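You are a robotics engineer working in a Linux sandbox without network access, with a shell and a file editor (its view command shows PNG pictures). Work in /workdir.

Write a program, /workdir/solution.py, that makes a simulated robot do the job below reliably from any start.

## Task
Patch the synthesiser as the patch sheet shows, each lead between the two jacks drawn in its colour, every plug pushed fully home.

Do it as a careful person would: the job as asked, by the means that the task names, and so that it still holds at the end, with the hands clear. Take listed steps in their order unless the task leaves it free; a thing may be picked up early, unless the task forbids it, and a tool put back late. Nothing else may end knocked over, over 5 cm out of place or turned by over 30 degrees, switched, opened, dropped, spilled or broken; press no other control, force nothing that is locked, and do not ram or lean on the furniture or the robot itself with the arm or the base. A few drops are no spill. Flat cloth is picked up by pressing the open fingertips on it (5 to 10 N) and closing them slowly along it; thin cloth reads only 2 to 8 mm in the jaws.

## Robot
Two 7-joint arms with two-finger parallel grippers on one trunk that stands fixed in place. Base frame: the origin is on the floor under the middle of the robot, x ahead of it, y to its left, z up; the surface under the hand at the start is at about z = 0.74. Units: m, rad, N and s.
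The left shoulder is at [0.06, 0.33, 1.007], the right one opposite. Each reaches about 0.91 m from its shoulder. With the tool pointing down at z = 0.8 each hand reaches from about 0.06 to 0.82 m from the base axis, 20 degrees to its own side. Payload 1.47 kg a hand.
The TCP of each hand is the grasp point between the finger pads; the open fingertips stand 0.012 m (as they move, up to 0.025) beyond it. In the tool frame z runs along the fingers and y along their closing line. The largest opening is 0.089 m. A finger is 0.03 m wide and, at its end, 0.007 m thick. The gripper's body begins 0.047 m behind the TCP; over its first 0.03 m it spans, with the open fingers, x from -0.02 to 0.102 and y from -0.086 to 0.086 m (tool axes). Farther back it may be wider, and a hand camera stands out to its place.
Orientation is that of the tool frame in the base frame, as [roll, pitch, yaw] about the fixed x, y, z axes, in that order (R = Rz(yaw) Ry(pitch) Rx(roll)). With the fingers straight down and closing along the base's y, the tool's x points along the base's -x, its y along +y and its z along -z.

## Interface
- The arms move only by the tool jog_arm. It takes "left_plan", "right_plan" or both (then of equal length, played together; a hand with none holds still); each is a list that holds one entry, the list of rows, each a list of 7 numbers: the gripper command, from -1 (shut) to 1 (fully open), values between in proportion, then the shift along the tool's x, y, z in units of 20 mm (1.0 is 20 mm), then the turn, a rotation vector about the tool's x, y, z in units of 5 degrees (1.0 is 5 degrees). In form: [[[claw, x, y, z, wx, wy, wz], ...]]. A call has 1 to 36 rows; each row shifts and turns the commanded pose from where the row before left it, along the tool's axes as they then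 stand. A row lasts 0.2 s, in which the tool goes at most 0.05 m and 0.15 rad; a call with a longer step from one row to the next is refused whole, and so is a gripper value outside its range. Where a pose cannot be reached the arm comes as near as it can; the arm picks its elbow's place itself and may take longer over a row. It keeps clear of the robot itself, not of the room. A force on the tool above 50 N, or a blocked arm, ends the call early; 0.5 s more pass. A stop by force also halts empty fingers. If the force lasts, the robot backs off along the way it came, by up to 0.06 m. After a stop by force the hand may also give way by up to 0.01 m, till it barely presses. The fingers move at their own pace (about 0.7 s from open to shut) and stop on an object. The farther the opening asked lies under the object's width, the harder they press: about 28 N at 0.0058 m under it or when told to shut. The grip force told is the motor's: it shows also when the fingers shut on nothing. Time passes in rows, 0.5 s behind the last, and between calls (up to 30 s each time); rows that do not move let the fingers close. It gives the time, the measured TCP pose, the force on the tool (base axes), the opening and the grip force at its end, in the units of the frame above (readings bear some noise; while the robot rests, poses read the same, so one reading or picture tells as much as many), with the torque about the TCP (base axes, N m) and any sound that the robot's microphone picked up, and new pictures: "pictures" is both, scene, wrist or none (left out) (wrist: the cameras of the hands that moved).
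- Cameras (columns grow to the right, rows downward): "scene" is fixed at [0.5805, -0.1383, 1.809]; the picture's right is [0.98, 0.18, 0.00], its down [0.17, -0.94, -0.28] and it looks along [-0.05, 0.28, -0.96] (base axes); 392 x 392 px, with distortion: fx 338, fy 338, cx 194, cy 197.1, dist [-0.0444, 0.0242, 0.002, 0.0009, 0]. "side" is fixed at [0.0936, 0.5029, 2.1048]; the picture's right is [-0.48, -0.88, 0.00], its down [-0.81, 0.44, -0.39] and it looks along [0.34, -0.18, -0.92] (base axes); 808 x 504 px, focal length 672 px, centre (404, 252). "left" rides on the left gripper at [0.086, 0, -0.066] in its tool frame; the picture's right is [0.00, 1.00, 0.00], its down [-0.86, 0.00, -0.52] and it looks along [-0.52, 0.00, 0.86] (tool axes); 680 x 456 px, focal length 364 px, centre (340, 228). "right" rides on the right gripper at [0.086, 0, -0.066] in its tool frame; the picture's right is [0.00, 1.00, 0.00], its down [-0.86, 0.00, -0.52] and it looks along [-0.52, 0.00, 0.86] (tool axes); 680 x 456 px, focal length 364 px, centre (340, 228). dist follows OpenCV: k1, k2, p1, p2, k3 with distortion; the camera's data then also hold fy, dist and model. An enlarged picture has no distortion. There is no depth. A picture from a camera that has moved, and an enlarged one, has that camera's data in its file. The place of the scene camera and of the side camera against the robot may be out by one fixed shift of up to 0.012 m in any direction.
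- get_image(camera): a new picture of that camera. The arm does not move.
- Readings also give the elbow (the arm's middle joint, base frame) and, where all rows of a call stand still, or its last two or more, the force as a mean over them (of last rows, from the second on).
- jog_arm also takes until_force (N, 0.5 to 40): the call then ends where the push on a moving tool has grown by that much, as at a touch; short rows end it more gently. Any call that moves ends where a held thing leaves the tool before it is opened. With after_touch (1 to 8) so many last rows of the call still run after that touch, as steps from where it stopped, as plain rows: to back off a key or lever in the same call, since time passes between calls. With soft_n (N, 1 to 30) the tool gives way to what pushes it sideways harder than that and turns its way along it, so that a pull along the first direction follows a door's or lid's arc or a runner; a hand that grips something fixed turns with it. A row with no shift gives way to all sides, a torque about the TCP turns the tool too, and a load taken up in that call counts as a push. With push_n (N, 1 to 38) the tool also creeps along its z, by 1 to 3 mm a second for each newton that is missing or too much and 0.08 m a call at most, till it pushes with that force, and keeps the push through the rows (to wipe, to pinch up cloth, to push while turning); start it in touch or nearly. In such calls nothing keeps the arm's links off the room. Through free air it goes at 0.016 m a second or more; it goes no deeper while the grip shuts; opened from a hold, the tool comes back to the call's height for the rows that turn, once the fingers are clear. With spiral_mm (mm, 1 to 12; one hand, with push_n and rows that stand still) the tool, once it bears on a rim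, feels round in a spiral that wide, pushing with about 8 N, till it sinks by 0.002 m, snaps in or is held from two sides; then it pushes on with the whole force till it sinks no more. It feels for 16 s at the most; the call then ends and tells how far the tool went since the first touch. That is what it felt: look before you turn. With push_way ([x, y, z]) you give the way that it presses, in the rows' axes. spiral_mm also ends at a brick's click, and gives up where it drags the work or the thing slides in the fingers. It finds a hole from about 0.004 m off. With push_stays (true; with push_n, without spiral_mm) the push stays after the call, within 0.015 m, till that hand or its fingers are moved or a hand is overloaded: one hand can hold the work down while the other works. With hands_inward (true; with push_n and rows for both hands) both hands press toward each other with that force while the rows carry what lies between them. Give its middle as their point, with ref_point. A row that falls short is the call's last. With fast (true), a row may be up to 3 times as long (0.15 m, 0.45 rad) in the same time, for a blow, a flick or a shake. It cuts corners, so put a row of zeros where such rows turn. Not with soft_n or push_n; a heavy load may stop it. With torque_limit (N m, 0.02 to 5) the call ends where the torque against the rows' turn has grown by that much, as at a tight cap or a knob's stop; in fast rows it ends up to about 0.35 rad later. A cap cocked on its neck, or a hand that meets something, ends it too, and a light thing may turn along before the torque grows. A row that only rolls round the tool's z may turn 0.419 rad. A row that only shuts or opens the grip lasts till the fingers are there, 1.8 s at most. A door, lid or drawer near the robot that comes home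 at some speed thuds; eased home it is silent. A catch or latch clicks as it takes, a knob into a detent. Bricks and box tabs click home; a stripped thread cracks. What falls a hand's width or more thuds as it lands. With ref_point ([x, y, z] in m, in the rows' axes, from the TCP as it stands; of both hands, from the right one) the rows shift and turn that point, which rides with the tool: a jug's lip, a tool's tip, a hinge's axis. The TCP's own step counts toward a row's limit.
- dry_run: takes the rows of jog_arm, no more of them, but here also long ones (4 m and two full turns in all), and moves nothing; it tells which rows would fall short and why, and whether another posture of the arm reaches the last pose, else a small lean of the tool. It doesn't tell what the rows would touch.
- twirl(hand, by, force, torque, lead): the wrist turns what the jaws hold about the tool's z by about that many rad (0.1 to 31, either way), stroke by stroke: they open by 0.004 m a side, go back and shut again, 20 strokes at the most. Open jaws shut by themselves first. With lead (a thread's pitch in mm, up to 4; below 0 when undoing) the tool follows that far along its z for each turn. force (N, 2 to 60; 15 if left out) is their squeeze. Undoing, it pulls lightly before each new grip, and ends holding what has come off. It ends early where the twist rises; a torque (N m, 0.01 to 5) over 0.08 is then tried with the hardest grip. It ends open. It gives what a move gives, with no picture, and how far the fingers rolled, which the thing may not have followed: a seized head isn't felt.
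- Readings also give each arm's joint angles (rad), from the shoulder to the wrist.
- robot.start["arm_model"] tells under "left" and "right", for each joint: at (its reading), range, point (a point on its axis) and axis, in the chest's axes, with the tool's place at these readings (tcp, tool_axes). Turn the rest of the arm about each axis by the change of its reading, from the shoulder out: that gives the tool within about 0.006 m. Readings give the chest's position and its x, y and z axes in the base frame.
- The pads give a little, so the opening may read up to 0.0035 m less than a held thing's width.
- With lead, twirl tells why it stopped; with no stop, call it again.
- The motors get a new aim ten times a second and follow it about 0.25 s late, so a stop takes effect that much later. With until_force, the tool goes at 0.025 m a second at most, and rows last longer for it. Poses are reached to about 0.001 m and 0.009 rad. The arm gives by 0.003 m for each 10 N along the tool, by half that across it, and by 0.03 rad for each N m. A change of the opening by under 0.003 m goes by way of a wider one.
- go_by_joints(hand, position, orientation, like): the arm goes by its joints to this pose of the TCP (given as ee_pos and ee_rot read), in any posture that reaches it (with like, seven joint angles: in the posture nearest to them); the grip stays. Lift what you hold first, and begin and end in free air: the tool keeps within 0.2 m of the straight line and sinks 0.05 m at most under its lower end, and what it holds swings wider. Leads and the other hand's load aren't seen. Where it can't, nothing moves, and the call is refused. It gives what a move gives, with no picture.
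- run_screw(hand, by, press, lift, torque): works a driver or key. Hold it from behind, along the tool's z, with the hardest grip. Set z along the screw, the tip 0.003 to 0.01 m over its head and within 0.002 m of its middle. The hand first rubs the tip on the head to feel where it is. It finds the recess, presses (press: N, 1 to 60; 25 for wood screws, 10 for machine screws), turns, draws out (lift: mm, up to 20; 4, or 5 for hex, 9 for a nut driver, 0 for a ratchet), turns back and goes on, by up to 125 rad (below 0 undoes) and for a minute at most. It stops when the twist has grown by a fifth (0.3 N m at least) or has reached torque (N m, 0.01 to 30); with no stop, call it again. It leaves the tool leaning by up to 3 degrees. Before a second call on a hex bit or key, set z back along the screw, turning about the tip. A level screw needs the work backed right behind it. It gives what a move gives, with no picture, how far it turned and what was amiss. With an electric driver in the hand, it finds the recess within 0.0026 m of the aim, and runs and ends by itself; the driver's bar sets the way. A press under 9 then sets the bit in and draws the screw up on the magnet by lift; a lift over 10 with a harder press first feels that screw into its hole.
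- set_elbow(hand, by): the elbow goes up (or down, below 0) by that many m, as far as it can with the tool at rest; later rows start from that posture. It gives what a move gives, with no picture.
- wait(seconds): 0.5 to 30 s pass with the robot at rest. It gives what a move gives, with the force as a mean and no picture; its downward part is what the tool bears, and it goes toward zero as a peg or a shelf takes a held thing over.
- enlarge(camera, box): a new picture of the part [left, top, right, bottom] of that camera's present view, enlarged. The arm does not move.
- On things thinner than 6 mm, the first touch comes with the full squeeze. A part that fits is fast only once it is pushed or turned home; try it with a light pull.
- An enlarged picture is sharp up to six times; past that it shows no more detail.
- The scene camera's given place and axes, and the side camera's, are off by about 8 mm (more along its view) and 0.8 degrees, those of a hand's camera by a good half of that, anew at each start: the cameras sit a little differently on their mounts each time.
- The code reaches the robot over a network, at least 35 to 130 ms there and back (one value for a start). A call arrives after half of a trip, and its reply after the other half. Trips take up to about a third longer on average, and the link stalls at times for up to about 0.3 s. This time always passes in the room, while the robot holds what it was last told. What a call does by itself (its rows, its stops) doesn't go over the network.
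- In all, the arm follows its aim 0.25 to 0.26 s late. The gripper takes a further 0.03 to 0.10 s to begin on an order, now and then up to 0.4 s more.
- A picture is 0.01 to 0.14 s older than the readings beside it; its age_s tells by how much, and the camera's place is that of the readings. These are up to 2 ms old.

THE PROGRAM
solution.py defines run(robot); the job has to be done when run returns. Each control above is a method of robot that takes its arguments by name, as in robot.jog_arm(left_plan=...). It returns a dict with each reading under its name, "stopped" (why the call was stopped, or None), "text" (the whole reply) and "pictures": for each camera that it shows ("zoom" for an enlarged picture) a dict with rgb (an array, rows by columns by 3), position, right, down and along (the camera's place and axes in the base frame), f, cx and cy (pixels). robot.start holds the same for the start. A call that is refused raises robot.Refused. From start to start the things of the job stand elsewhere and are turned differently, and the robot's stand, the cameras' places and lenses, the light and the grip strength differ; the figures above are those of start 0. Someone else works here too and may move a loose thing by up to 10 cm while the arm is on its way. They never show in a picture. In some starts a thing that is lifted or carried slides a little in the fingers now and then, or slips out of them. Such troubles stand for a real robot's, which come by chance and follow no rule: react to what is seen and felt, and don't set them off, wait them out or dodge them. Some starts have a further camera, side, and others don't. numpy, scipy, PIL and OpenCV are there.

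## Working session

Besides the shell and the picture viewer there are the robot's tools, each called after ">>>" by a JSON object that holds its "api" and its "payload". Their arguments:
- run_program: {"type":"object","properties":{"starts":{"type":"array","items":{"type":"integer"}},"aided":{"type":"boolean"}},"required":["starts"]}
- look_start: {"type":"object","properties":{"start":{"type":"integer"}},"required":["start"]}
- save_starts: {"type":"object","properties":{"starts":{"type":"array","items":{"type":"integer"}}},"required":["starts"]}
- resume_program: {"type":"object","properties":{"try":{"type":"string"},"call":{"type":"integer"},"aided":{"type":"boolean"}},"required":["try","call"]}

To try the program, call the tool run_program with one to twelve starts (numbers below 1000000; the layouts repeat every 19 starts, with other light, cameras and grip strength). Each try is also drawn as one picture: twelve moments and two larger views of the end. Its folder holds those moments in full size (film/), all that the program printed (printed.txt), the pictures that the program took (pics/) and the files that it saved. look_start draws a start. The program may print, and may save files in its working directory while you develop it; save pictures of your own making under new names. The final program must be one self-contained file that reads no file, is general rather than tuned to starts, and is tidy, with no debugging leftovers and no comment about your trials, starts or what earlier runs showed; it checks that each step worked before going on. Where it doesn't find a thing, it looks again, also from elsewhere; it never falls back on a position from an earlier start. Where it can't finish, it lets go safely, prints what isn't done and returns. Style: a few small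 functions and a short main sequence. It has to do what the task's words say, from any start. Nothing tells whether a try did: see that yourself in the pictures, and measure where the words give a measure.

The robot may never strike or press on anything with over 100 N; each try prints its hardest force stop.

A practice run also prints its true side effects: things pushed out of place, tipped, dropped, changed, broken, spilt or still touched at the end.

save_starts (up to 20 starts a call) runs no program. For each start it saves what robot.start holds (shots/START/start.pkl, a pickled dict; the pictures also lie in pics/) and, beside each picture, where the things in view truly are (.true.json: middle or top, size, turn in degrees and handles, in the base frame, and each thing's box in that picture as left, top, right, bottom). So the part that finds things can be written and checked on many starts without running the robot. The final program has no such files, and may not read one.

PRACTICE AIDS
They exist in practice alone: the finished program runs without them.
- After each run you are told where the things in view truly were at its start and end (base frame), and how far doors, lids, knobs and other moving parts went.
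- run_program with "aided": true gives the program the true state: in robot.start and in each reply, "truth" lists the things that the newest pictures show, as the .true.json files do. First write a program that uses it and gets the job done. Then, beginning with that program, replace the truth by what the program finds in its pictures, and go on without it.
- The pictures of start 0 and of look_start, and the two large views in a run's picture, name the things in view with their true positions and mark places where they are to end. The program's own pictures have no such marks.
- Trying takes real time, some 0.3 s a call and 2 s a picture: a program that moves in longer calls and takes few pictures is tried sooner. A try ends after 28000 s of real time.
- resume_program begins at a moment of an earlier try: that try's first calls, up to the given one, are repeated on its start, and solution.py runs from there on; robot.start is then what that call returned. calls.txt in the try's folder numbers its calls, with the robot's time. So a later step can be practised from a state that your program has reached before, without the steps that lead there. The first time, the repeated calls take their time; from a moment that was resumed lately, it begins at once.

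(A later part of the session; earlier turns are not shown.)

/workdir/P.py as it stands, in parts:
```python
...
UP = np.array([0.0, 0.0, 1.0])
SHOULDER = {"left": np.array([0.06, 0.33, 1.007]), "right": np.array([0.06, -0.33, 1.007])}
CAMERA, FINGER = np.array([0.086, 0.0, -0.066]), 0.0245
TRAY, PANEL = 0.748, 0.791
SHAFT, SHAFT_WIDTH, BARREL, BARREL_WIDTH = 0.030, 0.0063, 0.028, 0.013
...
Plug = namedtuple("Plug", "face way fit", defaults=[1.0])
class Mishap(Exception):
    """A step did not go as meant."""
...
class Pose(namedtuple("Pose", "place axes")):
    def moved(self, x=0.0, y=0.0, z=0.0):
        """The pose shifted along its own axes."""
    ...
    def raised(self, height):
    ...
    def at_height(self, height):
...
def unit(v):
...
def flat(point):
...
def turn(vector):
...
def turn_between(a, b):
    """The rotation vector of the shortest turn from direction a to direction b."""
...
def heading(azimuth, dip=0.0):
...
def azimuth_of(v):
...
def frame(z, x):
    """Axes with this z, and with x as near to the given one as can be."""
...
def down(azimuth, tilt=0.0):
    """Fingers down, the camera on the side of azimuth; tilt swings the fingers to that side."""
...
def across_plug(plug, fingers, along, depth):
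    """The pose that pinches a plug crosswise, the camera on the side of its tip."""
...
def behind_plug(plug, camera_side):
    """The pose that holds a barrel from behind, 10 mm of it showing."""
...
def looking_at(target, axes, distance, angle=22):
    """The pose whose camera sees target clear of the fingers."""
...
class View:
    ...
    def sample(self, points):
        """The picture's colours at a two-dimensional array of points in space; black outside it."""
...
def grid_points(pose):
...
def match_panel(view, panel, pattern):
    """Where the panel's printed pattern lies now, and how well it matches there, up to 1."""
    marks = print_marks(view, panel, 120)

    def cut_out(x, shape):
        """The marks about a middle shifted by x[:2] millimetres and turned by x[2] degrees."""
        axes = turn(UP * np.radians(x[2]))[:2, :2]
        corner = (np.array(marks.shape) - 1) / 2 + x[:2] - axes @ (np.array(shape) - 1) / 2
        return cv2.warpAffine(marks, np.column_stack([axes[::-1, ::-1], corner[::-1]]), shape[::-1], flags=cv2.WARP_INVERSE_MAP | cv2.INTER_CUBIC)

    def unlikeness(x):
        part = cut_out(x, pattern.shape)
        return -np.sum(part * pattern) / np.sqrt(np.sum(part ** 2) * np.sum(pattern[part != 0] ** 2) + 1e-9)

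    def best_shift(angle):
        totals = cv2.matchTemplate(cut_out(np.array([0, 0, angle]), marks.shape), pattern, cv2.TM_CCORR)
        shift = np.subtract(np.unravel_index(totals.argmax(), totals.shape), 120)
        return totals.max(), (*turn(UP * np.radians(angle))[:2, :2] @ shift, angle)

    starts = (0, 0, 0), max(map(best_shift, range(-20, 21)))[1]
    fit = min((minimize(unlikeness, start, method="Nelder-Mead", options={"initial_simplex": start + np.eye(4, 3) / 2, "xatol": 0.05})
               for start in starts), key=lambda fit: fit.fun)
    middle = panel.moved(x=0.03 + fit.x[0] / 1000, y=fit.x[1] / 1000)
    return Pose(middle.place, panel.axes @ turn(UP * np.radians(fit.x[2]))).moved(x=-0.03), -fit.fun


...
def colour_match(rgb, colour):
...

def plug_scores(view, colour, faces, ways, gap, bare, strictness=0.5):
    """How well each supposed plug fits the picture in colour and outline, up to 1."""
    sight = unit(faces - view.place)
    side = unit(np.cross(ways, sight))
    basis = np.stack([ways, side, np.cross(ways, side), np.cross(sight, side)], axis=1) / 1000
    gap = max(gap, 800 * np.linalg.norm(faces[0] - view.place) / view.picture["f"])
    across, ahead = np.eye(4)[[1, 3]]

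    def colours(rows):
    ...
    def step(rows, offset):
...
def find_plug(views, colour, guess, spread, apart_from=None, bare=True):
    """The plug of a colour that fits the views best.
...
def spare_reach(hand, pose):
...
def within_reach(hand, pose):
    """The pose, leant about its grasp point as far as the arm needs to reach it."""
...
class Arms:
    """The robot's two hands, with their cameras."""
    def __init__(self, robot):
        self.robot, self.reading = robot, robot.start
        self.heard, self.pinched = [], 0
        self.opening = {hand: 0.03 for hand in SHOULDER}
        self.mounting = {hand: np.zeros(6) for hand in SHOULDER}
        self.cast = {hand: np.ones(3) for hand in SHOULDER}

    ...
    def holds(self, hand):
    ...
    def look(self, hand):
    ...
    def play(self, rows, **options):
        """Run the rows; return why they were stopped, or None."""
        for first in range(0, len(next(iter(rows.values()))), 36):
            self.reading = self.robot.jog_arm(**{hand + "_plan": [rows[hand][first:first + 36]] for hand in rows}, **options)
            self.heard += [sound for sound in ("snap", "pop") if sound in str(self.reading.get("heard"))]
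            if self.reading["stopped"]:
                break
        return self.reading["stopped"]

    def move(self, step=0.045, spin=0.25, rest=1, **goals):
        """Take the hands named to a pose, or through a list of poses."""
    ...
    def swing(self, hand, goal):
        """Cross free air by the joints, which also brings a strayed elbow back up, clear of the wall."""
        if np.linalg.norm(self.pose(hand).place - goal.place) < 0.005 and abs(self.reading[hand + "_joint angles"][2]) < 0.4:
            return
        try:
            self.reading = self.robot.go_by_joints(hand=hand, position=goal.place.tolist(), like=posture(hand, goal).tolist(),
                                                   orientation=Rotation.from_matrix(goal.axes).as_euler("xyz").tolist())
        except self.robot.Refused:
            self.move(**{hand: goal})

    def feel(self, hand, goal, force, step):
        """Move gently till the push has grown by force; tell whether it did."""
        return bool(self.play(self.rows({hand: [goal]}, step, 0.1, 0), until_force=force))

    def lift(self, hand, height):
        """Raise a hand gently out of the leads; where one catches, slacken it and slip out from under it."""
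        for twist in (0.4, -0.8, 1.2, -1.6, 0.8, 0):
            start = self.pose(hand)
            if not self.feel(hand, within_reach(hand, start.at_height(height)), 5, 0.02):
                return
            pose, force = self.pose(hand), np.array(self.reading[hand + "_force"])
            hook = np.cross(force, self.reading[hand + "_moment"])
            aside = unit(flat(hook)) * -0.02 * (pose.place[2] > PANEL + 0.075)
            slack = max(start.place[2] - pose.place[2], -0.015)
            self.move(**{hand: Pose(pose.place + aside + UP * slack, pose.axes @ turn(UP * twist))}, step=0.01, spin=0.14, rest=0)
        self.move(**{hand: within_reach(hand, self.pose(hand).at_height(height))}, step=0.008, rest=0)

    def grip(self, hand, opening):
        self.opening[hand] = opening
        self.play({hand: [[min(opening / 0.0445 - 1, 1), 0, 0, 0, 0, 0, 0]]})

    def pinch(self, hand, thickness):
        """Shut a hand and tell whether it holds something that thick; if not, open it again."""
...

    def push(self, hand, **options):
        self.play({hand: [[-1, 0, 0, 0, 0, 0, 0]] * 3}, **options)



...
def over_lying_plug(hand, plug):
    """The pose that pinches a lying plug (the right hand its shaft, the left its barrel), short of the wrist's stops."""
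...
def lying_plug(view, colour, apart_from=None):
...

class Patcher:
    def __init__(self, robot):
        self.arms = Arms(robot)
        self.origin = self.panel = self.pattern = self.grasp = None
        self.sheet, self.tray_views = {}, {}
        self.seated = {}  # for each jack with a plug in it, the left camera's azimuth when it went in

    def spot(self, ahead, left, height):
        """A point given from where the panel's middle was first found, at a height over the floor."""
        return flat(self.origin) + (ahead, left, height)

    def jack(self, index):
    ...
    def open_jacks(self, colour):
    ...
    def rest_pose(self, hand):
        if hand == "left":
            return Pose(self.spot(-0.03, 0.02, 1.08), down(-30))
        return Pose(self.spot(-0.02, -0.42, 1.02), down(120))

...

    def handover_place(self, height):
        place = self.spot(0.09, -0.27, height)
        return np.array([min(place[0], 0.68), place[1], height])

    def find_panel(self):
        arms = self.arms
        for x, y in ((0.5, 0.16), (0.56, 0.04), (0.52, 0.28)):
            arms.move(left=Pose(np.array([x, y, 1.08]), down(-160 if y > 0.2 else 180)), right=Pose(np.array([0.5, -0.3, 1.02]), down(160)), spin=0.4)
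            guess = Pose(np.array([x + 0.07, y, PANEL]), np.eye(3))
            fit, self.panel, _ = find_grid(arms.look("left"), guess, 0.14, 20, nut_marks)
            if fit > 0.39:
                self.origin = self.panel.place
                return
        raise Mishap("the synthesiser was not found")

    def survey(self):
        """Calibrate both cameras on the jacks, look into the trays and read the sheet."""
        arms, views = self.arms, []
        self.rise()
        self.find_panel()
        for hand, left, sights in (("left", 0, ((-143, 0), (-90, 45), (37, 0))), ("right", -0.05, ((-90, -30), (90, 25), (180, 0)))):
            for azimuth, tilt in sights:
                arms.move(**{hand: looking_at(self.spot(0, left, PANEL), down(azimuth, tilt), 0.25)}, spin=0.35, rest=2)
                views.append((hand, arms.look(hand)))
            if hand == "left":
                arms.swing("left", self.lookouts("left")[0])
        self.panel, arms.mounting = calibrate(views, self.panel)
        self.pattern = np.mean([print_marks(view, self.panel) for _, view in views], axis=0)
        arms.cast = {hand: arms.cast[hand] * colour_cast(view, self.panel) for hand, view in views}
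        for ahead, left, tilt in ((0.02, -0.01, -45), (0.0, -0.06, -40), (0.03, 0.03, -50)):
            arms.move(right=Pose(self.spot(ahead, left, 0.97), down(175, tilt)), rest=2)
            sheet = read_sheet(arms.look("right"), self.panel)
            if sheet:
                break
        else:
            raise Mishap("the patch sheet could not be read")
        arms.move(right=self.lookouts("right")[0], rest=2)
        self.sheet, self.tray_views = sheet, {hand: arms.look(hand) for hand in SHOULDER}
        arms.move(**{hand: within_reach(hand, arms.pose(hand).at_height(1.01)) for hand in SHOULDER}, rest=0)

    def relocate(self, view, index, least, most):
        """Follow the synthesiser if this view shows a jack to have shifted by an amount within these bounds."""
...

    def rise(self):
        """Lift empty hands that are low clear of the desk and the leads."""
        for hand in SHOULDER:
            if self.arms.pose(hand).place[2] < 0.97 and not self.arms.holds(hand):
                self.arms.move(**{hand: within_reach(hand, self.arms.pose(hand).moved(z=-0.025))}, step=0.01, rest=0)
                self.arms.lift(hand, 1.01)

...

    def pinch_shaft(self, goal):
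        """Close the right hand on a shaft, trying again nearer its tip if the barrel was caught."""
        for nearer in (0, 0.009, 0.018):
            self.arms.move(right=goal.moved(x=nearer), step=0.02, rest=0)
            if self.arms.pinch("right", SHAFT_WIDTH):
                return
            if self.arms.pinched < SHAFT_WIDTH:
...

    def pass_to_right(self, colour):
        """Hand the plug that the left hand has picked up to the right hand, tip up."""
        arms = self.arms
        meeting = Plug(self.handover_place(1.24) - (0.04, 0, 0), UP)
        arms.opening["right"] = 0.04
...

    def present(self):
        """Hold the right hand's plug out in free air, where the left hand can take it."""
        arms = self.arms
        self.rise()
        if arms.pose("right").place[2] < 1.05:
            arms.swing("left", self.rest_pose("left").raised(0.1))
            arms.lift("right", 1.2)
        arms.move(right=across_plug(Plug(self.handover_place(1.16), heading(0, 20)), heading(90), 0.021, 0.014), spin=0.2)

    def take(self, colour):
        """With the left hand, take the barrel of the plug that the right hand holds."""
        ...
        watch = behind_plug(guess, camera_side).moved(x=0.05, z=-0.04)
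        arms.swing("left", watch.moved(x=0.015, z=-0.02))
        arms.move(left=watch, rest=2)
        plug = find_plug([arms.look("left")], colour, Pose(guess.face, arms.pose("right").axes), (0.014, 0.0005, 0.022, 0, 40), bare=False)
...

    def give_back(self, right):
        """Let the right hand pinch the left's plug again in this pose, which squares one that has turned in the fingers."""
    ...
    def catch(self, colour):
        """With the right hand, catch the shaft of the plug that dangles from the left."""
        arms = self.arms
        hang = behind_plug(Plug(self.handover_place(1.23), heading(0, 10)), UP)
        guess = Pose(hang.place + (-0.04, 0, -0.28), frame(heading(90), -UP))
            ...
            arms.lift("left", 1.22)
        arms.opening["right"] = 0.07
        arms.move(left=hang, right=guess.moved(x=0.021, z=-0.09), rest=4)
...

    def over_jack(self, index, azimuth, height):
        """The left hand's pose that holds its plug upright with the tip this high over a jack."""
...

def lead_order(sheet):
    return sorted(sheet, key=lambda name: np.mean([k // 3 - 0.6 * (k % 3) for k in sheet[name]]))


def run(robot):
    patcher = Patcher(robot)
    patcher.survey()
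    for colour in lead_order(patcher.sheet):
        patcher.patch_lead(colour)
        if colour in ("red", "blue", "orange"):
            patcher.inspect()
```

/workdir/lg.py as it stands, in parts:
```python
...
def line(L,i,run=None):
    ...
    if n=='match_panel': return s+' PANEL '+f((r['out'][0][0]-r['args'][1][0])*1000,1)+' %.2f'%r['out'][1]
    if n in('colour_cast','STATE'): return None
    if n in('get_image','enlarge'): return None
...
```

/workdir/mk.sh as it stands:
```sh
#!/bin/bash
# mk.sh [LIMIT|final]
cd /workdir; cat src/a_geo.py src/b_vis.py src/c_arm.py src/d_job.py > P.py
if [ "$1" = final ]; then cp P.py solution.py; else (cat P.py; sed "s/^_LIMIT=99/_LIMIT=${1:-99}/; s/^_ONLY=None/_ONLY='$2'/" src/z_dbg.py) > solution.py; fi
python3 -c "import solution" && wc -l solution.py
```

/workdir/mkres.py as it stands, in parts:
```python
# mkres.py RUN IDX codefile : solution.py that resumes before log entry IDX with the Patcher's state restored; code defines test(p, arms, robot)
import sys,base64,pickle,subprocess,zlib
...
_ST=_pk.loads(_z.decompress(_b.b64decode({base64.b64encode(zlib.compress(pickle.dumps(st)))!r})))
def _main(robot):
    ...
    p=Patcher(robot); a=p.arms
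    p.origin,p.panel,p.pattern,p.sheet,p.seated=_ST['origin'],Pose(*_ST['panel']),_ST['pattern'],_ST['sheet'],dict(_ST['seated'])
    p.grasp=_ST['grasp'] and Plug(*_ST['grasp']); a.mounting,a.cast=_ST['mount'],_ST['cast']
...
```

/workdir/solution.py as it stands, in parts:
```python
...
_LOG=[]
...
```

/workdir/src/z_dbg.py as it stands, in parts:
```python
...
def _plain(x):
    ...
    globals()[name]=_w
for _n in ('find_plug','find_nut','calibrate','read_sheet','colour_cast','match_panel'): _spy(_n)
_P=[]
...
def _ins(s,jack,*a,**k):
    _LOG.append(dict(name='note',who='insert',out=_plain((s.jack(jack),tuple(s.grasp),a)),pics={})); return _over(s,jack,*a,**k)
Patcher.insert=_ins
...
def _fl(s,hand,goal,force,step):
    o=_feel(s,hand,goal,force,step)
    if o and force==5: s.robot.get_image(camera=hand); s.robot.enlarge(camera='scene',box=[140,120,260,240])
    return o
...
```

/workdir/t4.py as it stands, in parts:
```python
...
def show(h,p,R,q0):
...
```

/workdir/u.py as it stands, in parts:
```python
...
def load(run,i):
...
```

```bash
cd /workdir && cp -r src src_v3 && python3 - <<'E'
import re
def sub(path,old,new):
    s=open(path).read(); assert s.count(old)==1,(path,old[:60],s.count(old)); open(path,'w').write(s.replace(old,new))
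def between(path,a,b,new):
    s=open(path).read(); i=s.index(a); j=s.index(b,i) if b else len(s); open(path,'w').write(s[:i]+new+s[j:])
A,V,J='src/c_arm.py','src/b_vis.py','src/d_job.py'
sub(A,"self.heard, self.pinched = [], 0","self.heard, self.pinched = set(), 0")
sub(A,'''self.heard += [sound for sound in ("snap", "pop") if sound in str(self.reading.get("heard"))]''','''self.heard |= {sound for sound in ("snap", "pop") if sound in str(self.reading.get("heard"))}''')
sub(A,'''            self.move(**{hand: goal})

''','''            self.move(**{hand: goal})
        if self.reading["stopped"]:
            raise Mishap(f"a move was stopped: {self.reading['stopped']}")

''')
between(A,"    def lift(","    def grip(",'''    def lift(self, hand, goal):
        """Draw a hand gently out of the leads; where one catches, go back a little and twist out of it."""
        goal = within_reach(hand, goal)
        for twist in (0.4, -0.4, 0.8, -0.8):
            start = self.pose(hand)
            if not self.feel(hand, goal, 8, 0.02):
                return
            pose = self.pose(hand)
            back = (start.place - pose.place) * min(0.02 / np.linalg.norm(start.place - pose.place), 1)
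            goal = Pose(goal.place, goal.axes @ turn(UP * twist))
            self.move(**{hand: Pose(pose.place + back, pose.axes @ turn(UP * twist))}, step=0.01, spin=0.1, rest=0)
            goal = Pose(goal.place, goal.axes @ turn(UP * -twist / 2))
        self.move(**{hand: goal}, step=0.008, spin=0.1, rest=0)

''')
between(A,"    def lift(","    def grip(",'''    def lift(self, hand, goal):
        """Draw a hand gently out of the leads; where one catches, go back a little and twist out of it."""
        start, goal = self.pose(hand), within_reach(hand, goal)
        for twist in (0.4, -0.4, 0.8, -0.8):
            if not self.feel(hand, goal, 8, 0.02):
                return
            back = start.place - self.pose(hand).place
            place = self.pose(hand).place + unit(back) * min(np.linalg.norm(back), 0.02)
            goal = within_reach(hand, Pose(goal.place, start.axes @ turn(UP * twist)))
            self.move(**{hand: within_reach(hand, Pose(place, start.axes @ turn(UP * twist)))}, step=0.01, spin=0.1, rest=0)
        self.move(**{hand: goal}, step=0.008, spin=0.1, rest=0)

''')
between(A,"    def push(",None,'''    def push(self, hand):
        """Feel for the hole under the held plug and push it in; tell whether it snapped home."""
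        self.heard.discard("snap")
        self.play({hand: [[-1, 0, 0, 0, 0, 0, 0]] * 3}, push_n=26, spiral_mm=7)
        return "snap" in self.heard
''')
between(V,"    starts = (0, 0, 0), max(","    middle = panel.moved(x=0.03 + fit",'''    near, far = (minimize(unlikeness, start, method="Nelder-Mead", options={"initial_simplex": start + np.eye(4, 3) / 2, "xatol": 0.05})
                 for start in ((0, 0, 0), max(map(best_shift, range(-20, 21)))[1]))
    fit = far if far.fun < 1.25 * near.fun else near
''')
sub(V,'''def plug_scores(''','''def sits_home(view, jack, colour):
    """Whether the foot of a barrel of this colour shows right on top of a jack."""
    facing = azimuth_of(view.place - jack)
    points = [[jack + heading(facing + side) * BARREL_WIDTH / 2 + UP * height for side in (-35, 0, 35)] for height in (0.002, 0.004, 0.006)]
    return colour_match(view.sample(np.array(points)), colour).mean() > 0.62


def plug_scores(''')
between(J,"class Patcher:","    def spot(",'''def lead_order(sheet):
    """Left to right, so that the hands work on the open side of the leads already in."""
    return sorted(sheet, key=lambda colour: np.mean([index // 3 - 0.6 * (index % 3) for index in sheet[colour]]))


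class Patcher:
    def __init__(self, robot):
        self.arms = Arms(robot)
        self.origin = self.panel = self.pattern = self.grasp = None
        self.sheet, self.tray_views, self.seated = {}, {}, set()

''')
sub(J,"return Pose(self.spot(-0.03, 0.02, 1.08), down(-30))","return Pose(self.spot(-0.03, 0.19, 1.08), down(-10))")
between(J,"    def handover_place(","    def find_panel(",'''    def meeting_place(self, height):
        place = self.spot(0.09, -0.27, height)
        return np.array([min(place[0], 0.68), place[1], height])

    def offering_pose(self):
        return across_plug(Plug(self.meeting_place(1.16), heading(0, 20)), heading(90), 0.021, 0.014)

    def hanging_poses(self):
        """Where the left hand lets a lead dangle, and where its loose plug then hangs."""
        left = behind_plug(Plug(self.meeting_place(1.23), heading(0, 10)), UP)
        return left, Pose(left.place + (-0.04, 0, -0.28), frame(heading(90), -UP))

    def withdraw(self, hand):
        """Take an empty hand up out of the leads and out of the other's way."""
        arms = self.arms
        if arms.pose(hand).place[2] < 0.97:
            arms.move(**{hand: within_reach(hand, arms.pose(hand).moved(z=-0.025))}, step=0.01, rest=0)
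            arms.lift(hand, arms.pose(hand).at_height(1.03))
        arms.swing(hand, self.rest_pose(hand))

''')
sub(J,"        self.rise()\n        self.find_panel()\n","        self.find_panel()\n")
sub(J,'''        arms = self.arms
        for x, y in ((0.5, 0.16)''','''        arms = self.arms
        arms.move(**{hand: within_reach(hand, arms.pose(hand).at_height(1.03)) for hand in SHOULDER}, rest=0)
        for x, y in ((0.5, 0.16)''')
sub(J,"self.sheet, self.tray_views = sheet, {hand: arms.look(hand) for hand in SHOULDER}","self.sheet = {colour: sheet[colour] for colour in lead_order(sheet)}\n        self.tray_views = {hand: arms.look(hand) for hand in SHOULDER}")
between(J,"    def rise(","    def pinch_shaft(",'''    def look_from(self, hand, pose):
        """A picture from this pose, with the other hand out of the way."""
        arms = self.arms
        self.withdraw("left" if hand == "right" else "right")
        if arms.pose(hand).place[2] < 0.97:
            self.withdraw(hand)
        arms.swing(hand, within_reach(hand, pose.at_height(max(pose.place[2], 1.04))))
        arms.move(**{hand: within_reach(hand, pose)}, rest=2)
        return arms.look(hand)

    def search(self, colour):
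        """Look for a lying lead, first where it was last seen; return the hand that saw it, its view and the better plug."""
        hands = sorted(SHOULDER, key=lambda hand: -lying_plug(self.tray_views[hand], colour).fit)
        for poses in zip(*map(self.lookouts, hands)):
            for hand, pose in zip(hands, poses):
                view = self.look_from(hand, pose)
                first = lying_plug(view, colour)
                if first.fit > 0.48:
                    second = lying_plug(view, colour, first)
                    on_right = np.cross(second.face - first.face, first.way)[2] > 0
                    return hand, view, first if second.fit < 0.48 or on_right == (hand == "right") else second
        raise Mishap("it was not found")

    def pick_up(self, hand, plug):
        """Pinch a lying plug; failing that, spread whatever lies under the fingertips."""
        arms, goal = self.arms, over_lying_plug(hand, plug)
        arms.move(**{hand: goal.raised(0.012)}, step=0.02)
        arms.feel(hand, goal.raised(-0.008), 3, 0.003)
        arms.move(**{hand: arms.pose(hand).raised(0.0015)}, rest=0)
        if not arms.pinch(hand, PINCHED[hand]):
            arms.move(**{hand: arms.pose(hand).raised(-0.004)}, rest=0)
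            arms.grip(hand, arms.opening[hand] + 0.026)
            raise Mishap("its plug was not gripped")

    def fetch(self, colour):
        """Pick a lead up by one plug and carry it towards the place where the hands meet."""
        arms = self.arms
        hand, view, plug = self.search(colour)
        arms.opening[hand] = PINCHED[hand] + 0.017
        arms.move(**{hand: within_reach(hand, over_lying_plug(hand, plug).raised(0.06))}, rest=2)
        plug = find_plug([view, arms.look(hand)], colour, Pose(plug.face, frame(UP, plug.way)), (0.018, 0.015, 0.025, 15, 15))
        if plug.fit < 0.42:
            raise Mishap("it was no longer where it had been seen")
        self.pick_up(hand, plug)
        pose, self.grasp = arms.pose(hand), None
        if abs(plug.face[1] - self.panel.place[1]) < 0.2:
            arms.lift(hand, pose.at_height(1.2))
        elif hand == "right":
            arms.move(right=[within_reach(hand, pose.raised(0.12)), within_reach(hand, pose.raised(0.33))])
        else:
            arms.move(left=[within_reach(hand, pose.raised(0.12)),
                            Pose(pose.raised(0.33).place, frame(heading(0, 45), heading(-90))),
                            Pose(self.spot(0.04, 0.16, 1.3), frame(heading(-25, 35), heading(-90, -45))),
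                            Pose(self.spot(0.04, -0.2, 1.32), down(-70, 90))])

''')
sub('src/a_geo.py',"GRID = ",'PINCHED = {"right": SHAFT_WIDTH, "left": BARREL_WIDTH}\nGRID = ')
sub(J,"meeting = Plug(self.handover_place(1.24)","meeting = Plug(self.meeting_place(1.24)")
between(J,"    def present(","    def take(",'''    def present(self):
        """Hold the right hand's plug out in free air, where the left hand can take it."""
        arms = self.arms
        if arms.pose("right").place[2] < 1.05:
            self.withdraw("left")
            arms.lift("right", arms.pose("right").at_height(1.2))
        arms.move(right=self.offering_pose(), spin=0.2)

''')
sub(J,'''        arms.swing("left", watch.moved(x=0.015, z=-0.02))
''','''        above = watch.moved(x=0.015, z=-0.02)
        if arms.pose("left").place[2] < 0.97:
            self.withdraw("left")
        arms.swing("left", above.at_height(max(above.place[2], 1.08)))
''')
between(J,"        hang = behind_plug(Plug(self.handover_place","        arms.opening[\"right\"] = 0.07",'''        hang, guess = self.hanging_poses()
        if np.linalg.norm(arms.pose("left").place - hang.place) > 0.12:
            self.withdraw("right")
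            arms.lift("left", arms.pose("left").at_height(1.22))
''')
between(J,"    def over_jack(",None,'''    def camera_side(self, index):
        """The azimuth of the left hand's camera over a jack: clear of earlier leads, and leaving its own lead untwisted."""
        pairs = list(self.sheet.values())
        loops = grid_points(self.panel)[np.array(pairs)[:[index in pair for pair in pairs].index(True)]]

        def room(azimuth):
            camera = self.jack(index) + heading(azimuth) * 0.08
            return min([np.linalg.norm(a + (b - a) * part - camera) for a, b in loops for part in np.linspace(0, 1, 6)], default=1)

        if any(index == second for _, second in pairs):
            return -60
        return max((115, 90, 0, -30), key=lambda azimuth: min(room(azimuth), 0.038))

    def over_jack(self, index, height):
        """The left hand's pose that holds its plug upright with the tip this high over a jack."""
        axes = down(self.camera_side(index)) @ turn(turn_between(self.grasp.way, UP))
        return within_reach("left", Pose(self.jack(index) + UP * (height + SHAFT) - axes @ self.grasp.face, axes))

    def leave_plug(self):
        """Let go of a seated plug and slant up away from its lead, above which the hand may turn."""
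        self.arms.grip("left", 0.022)
        self.arms.lift("left", self.arms.pose("left").moved(x=0.05).at_height(1.05))

    def sweep(self, index, radius):
        """Draw the plug back and circle its tip round the jack, to brush off a lead that lies in the way."""
        middle = self.over_jack(index, 0.003)
        circle = [Pose(middle.place + heading(np.sign(radius) * azimuth) * radius, middle.axes) for azimuth in range(0, 451, 45)]
        self.arms.move(left=middle, step=0.006, rest=1)
        self.arms.move(left=circle + [middle], step=0.01, rest=1)

    def insert(self, index):
        """From above a jack, push the left hand's plug home and leave it; tell whether it went in."""
        arms, both = self.arms, self.arms.holds("right")
        self.relocate(arms.look("left"), index, 0.004, 0.2)
        arms.move(left=[self.over_jack(index, 0.08), self.over_jack(index, 0.015)], step=0.025, rest=2)
        if not arms.holds("left") or arms.holds("right") != both:
            raise Mishap("a plug slipped out on the way to its jack")
        self.relocate(arms.look("left"), index, 0.0015, 0.01)
        arms.move(left=self.over_jack(index, 0.003), step=0.006, rest=0)
        for radius in (0.009, -0.017, None):
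            snapped = arms.push("left")
            proud = arms.pose("left").place[2] - self.over_jack(index, -SHAFT).place[2]
            if snapped or proud < -0.007:
                self.seated.add(index)
                self.leave_plug() if snapped else self.press_home(index)
                return True
            if not radius or (radius < 0 and proud > 0.02):
                break
            self.sweep(index, radius)
        arms.move(left=self.over_jack(index, 0.01), step=0.006, rest=0)
        arms.lift("left", self.over_jack(index, 0.13))
        return False

    def straddle(self, index, height):
        """Bring the left's open fingertips down to this height over a jack, one on each side of its plug."""
        arms, pose = self.arms, Pose(self.jack(index) + UP * (height + FINGER), down(self.camera_side(index)))
        arms.grip("left", 0.024)
        if np.linalg.norm(flat(arms.pose("left").place - pose.place)) > 0.01:
            self.look_from("left", pose.moved(x=0.04).at_height(1.05))
            arms.move(left=pose.at_height(0.88), step=0.025, rest=0)
        arms.move(left=pose, step=0.01)

    def press_home(self, index):
        """Push on a barrel's shoulder, which also tells whether the plug is there and how deep it sits."""
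        arms = self.arms
        self.straddle(index, BARREL + 0.013)
        arms.grip("left", 0.009)
        arms.feel("left", arms.pose("left").raised(-0.033), 25, 0.002)
        proud = arms.pose("left").place[2] - self.jack(index)[2] - FINGER - BARREL
        if proud > 0.003:
            self.unplug(index)
        else:
            self.leave_plug()
        if proud < -0.005:
            self.seated.remove(index)

    def unplug(self, index):
        """Draw a plug out again with the left hand."""
        arms = self.arms
        self.straddle(index, 0.012)
        if not arms.pinch("left", BARREL_WIDTH):
            if arms.pinched < SHAFT_WIDTH:
                self.seated.remove(index)
            self.leave_plug()
            raise Mishap("a seated plug could not be gripped again")
        pose = arms.pose("left")
        self.grasp = Plug((self.jack(index) - pose.place) @ pose.axes, -UP @ pose.axes)
        self.seated.remove(index)
        arms.move(left=pose.raised(0.036), step=0.005, rest=0)
        arms.lift("left", self.over_jack(index, 0.11))

    def waiting_pose(self, index):
        """Where the right hand offers a lead's second plug, turned so that both arms reach it well."""
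        def offer(azimuth):
            plug = Plug(self.jack(index) + (-0.085, -0.14, 0.13), heading(azimuth + 90, 55))
            right = across_plug(plug, heading(azimuth), 0.021, 0.01)
            left = behind_plug(plug, UP).moved(x=0.07, z=-0.07)
            return min(spare_reach("right", right.moved(z=-0.05)), spare_reach("left", left), 0.04), right

        return max(map(offer, (135, 130, 125, 120, 115)), key=lambda pair: pair[0])[1]

    def dangle(self):
        """Carry a lead that both hands hold back to where they meet, and let it hang from the left."""
        arms, (hang, loose) = self.arms, self.hanging_poses()
        arms.move(left=arms.pose("left").at_height(max(arms.pose("left").place[2], 1.02)), step=0.02, rest=0)
        arms.move(left=hang, right=loose.moved(x=0.024, z=-0.01), step=0.035, spin=0.18)
        arms.grip("right", 0.05)
        arms.move(right=loose.moved(x=0.021, z=-0.09), rest=0)

    def plug_first(self, index):
        """Put the left hand's plug in while the right holds the other; after a miss, take hold of it anew."""
        self.arms.move(left=self.over_jack(index, 0.17), right=self.waiting_pose(index), step=0.035, spin=0.18, rest=2)
        if not self.insert(index):
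            self.dangle()
            self.give_back(self.offering_pose())
            raise Mishap("a plug would not go into its jack")

    def plug_second(self, index, first):
        self.arms.move(left=self.over_jack(index, 0.11), right=self.rest_pose("right"), step=0.04, rest=2)
        if not self.insert(index):
            self.give_back(self.waiting_pose(first))
            raise Mishap("a plug would not go into its jack")

    def advance(self, colour):
        """Take the next step with a lead, whichever the hands' holds call for."""
        left, right = self.arms.holds("left"), self.arms.holds("right")
        index, tied = self.open_jacks(colour)[0], self.seated.intersection(self.sheet[colour])
        if tied and left:
            self.plug_second(index, *tied)
        elif tied and right:
            self.take(colour)
        elif tied:
            self.unplug(*tied)
        elif left and not self.grasp:
            self.pass_to_right(colour)
        elif left and right:
            self.plug_first(index)
        elif left:
            self.catch(colour)
        elif right:
            self.present()
            self.take(colour)
        else:
            self.fetch(colour)

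    def lay_down(self, hand):
        """Trail a dangling lead down onto a hand's tray."""
        left = -0.35 if hand == "right" else 0.24
        high, low = (Pose(self.spot(0.1 + ahead, left, height), down(-90 if hand == "left" else 120)) for ahead, height in ((-0.04, 1.16), (0.05, TRAY + 0.06)))
        self.arms.lift(hand, self.arms.pose(hand).at_height(max(self.arms.pose(hand).place[2], 1.2)))
        self.arms.move(**{hand: [within_reach(hand, high), within_reach(hand, low)]}, step=0.03)

    def let_go(self, colour):
        """Set down whatever is held, and take both hands clear."""
        arms = self.arms
        if arms.holds("left") and arms.holds("right"):
            self.dangle()
        for hand in sorted(SHOULDER, key=arms.holds):
            if arms.holds(hand) and not self.seated.intersection(self.sheet[colour]):
                self.lay_down(hand)
            arms.grip(hand, 0.03)
            self.withdraw(hand)

    def patch_lead(self, colour):
        """Work at one lead till both its plugs are home, starting afresh where the same mishap repeats; return the last one if it fails."""
        mishaps = []
        for _ in range(40):
            if not self.open_jacks(colour) or len(mishaps) > 6:
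                break
            try:
                if len(mishaps) > 1 and mishaps[-1] == mishaps[-2]:
                    mishaps.append("")
                    self.let_go(colour)
                self.advance(colour)
            except Mishap as mishap:
                mishaps.append(str(mishap))
        if self.open_jacks(colour):
            print(f"The {colour} lead gave trouble: {'; '.join(sorted(set(filter(None, mishaps))))}.")
            self.let_go(colour)

    def inspect(self):
        """See from several sides that each plug sits on its jack, and press on any that did not show."""
        doubts = {index: colour for colour, pair in self.sheet.items() for index in pair if index in self.seated}
        self.arms.heard.clear()
        for hand, left, azimuth, tilt in (("left", 0.03, -143, 0), ("left", 0, 37, 0), ("left", 0.03, 100, 0), ("left", -0.03, -30, 0),
                                          ("right", -0.03, -90, -20), ("right", -0.02, 180, -20), ("right", -0.05, 140, -5)):
            if doubts:
                view = self.look_from(hand, looking_at(self.panel.place + (0, left, 0), down(azimuth, tilt), 0.33))
                jacks = grid_points(match_panel(view, self.panel, self.pattern)[0])
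                doubts = {index: colour for index, colour in doubts.items() if not sits_home(view, jacks[index], colour)}
        for index, colour in doubts.items():
            if index in self.seated:
                self.press_home(index)
            if self.arms.holds("left"):
                self.patch_lead(colour)

    def undone(self):
        return [colour for colour in self.sheet if self.open_jacks(colour)]


def attempt(step, *args):
    """Run a step; tell whether it went through."""
    try:
        step(*args)
        return True
    except Mishap as mishap:
        print(f"Trouble: {mishap}.")
        return False


def run(robot):
    patcher = Patcher(robot)
    if not any(attempt(patcher.survey) for _ in range(3)):
        print("Nothing is patched.")
        return
    for _ in range(3):
        for colour in patcher.undone():
            attempt(patcher.patch_lead, colour)
            if "pop" in patcher.arms.heard:
                attempt(patcher.inspect)
        if attempt(patcher.inspect) and not patcher.undone():
            break
    for hand in SHOULDER:
        attempt(patcher.withdraw, hand)
    print(f"Not patched: {', '.join(patcher.undone())}." if patcher.undone() else "All leads are patched.")
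''')
D='src/z_dbg.py'
sub(D,"'match_panel')","'match_panel','sits_home')")
sub(D,"if o and force==5:","if o and force==8:")
sub(D,"out=_plain((s.jack(jack),tuple(s.grasp),a))","out=_plain((s.jack(jack),tuple(s.grasp),(s.camera_side(jack),)))")
sub('mkres.py',"dict(_ST['seated'])","set(_ST['seated'])")
sub('mkres.py',"_ST['pattern'],_ST['sheet'],","_ST['pattern'],{c:_ST['sheet'][c] for c in lead_order(_ST['sheet'])},")
sub('lg.py',"('colour_cast','STATE')","('colour_cast','STATE','sits_home')")
E
./mk.sh 9; python3 - <<'E'
import P,numpy as np
p=P.Patcher(type('R',(),dict(start={}))); p.panel=P.Pose(np.array([.55,.15,.79]),np.eye(3)); p.origin=p.panel.place
sh=dict(white=[1,5],red=[4,8],purple=[0,7],yellow=[3,11],blue=[6,14],green=[10,13],pink=[9,16],orange=[12,17])
p.sheet={c:sh[c] for c in P.lead_order(sh)}
print({c:[p.camera_side(k) for k in v] for c,v in p.sheet.items()})
E
```

```text
1094 solution.py
{'white': [115, -60], 'red': [115, -60], 'purple': [115, -60], 'yellow': [115, -60], 'blue': [115, -60], 'green': [0, -60], 'pink': [115, -60], 'orange': [115, -60]}
```

```bash
cd /workdir && ls shots | tr '\n' ' '; wc -l src/*; cat > src/y_scen.py <<'E'

# ---- fault injection ----
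_N={}
def _once(key,n=1):
    _N[key]=_N.get(key,0)+1; return _N[key]==n
def _note(t): _LOG.append(dict(name='MISHAP',who='INJECT',out=(t,),pics={}))
def _drop(a,hand):
    a.grip(hand,0.03); a.grip(hand,0)
def _wrap(name,before=None,after=None):
    f=getattr(Patcher,name)
    def _w(s,*a):
        if before: before(s,*a)
        o=f(s,*a)
        if after: after(s,*a)
        return o
    setattr(Patcher,name,_w)
def _scenario(name):
    global _ONLY
    _ONLY='white,red'
    if name=='miss':
        def _b(s,i):
            if _once(('i',i)): _note('offset'); s.grasp=Plug(s.grasp.face+(0.012,0,0),s.grasp.way)
        _wrap('insert',_b); _ONLY='white'
    if name=='squeeze':
        def _b(s,c):
            if not _once('sq'): return
            h,v,p=s.search(c); q=lying_plug(v,c,p); a=s.arms; g=over_lying_plug(h,Plug((p.face+q.face)/2,p.way)).moved(x=-0.035)
            a.opening[h]=0.062; a.move(**{h:g.raised(0.03)}); a.feel(h,g.raised(-0.012),3,0.003); a.move(**{h:a.pose(h).raised(0.005)}); a.grip(h,0.0255); a.grip(h,0.05); _note('squeezed')
        _wrap('fetch',_b)
        def _b2(s):
            if not _once('pp'): return
            a=s.arms; s.press_home(5); _note('pressed home one')
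            s.straddle(4,0.012); a.pinch('left',BARREL_WIDTH); a.move(left=a.pose('left').raised(0.012),step=0.004); s.leave_plug(); _note('pulled 12mm')
        _wrap('inspect',_b2)
    if name=='dropR':
        _wrap('present',after=lambda s:_once('d') and (_note('drop R'),_drop(s.arms,'right'))); _ONLY='white,green'
    if name=='dropA':
        _wrap('insert',before=lambda s,i:_once('d') and (_note('drop A'),_drop(s.arms,'left')))
        _wrap('insert',before=lambda s,i:i==4 and _once('e') and (_note('drop B from R'),_drop(s.arms,'right'),s.arms.opening.update(right=0.03)))
    if name=='dropB':
        _wrap('insert',before=lambda s,i:i==8 and _once('d') and (_note('drop B'),_drop(s.arms,'left')))
    if name=='dropL':
        _wrap('pass_to_right',before=lambda s,c:_once('d') and (_note('drop L at meeting'),_drop(s.arms,'left'))); _ONLY='purple,yellow'
        def _b(s,i):
            if i==3 and _once('e'): _note('drop both'); _drop(s.arms,'right'); _drop(s.arms,'left')
        _wrap('insert',_b)
    if name=='pop':
        def _b(s):
            if _once('p'): s.unplug(5); s.seated.add(5); s.arms.move(left=s.arms.pose('left').moved(x=0.04)); s.leave_plug(); _note('popped 5')
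        _wrap('inspect',_b)
    if name=='letgo':
        def _b(s,c):
            _N['t']=_N.get('t',0)+1
            if _N['t'] in (1,2): raise Mishap('fake take')
        _wrap('take',_b)
        def _b2(s,c):
            if c=='yellow':
                _N['c']=_N.get('c',0)+1
                if _N['c'] in (1,2): raise Mishap('fake catch')
        _wrap('catch',_b2); _ONLY='white,yellow'
_run2=run
def run(robot):
    name=_SCEN.get(tuple(np.round(robot.start['left_ee_pos']+robot.start['right_ee_pos'],3).tolist()))
    print('scenario',name)
    if name: _scenario(name)
    _run2(robot)
E
cat > mksc.py <<'E'
# mksc.py start:scenario ...
import sys,subprocess,pickle,numpy as np
subprocess.run(['./mk.sh','9'],stdout=subprocess.DEVNULL); S={}
for a in sys.argv[1:]:
    s,n=a.split(':'); st=pickle.load(open(f'shots/{s}/start.pkl','rb')); S[tuple(np.round(list(st['left_ee_pos'])+list(st['right_ee_pos']),3).tolist())]=n
assert len(S)==len(sys.argv)-1
open('solution.py','a').write(f'\n_SCEN={S!r}\n'+open('src/y_scen.py').read()); import solution; print(S)
E
```

```text
0 1 10 11 12 13 14 15 16 17 18 2 3 4 5 6 7 8 9   102 src/a_geo.py
  270 src/b_vis.py
  153 src/c_arm.py
  487 src/d_job.py
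   82 src/z_dbg.py
 1094 total
```

```bash
cd /workdir && python3 mksc.py 0:miss 2:squeeze 3:dropR 5:dropA 10:dropB 12:dropL 13:pop 8:letgo >/dev/null
```

```text
(no output)
```

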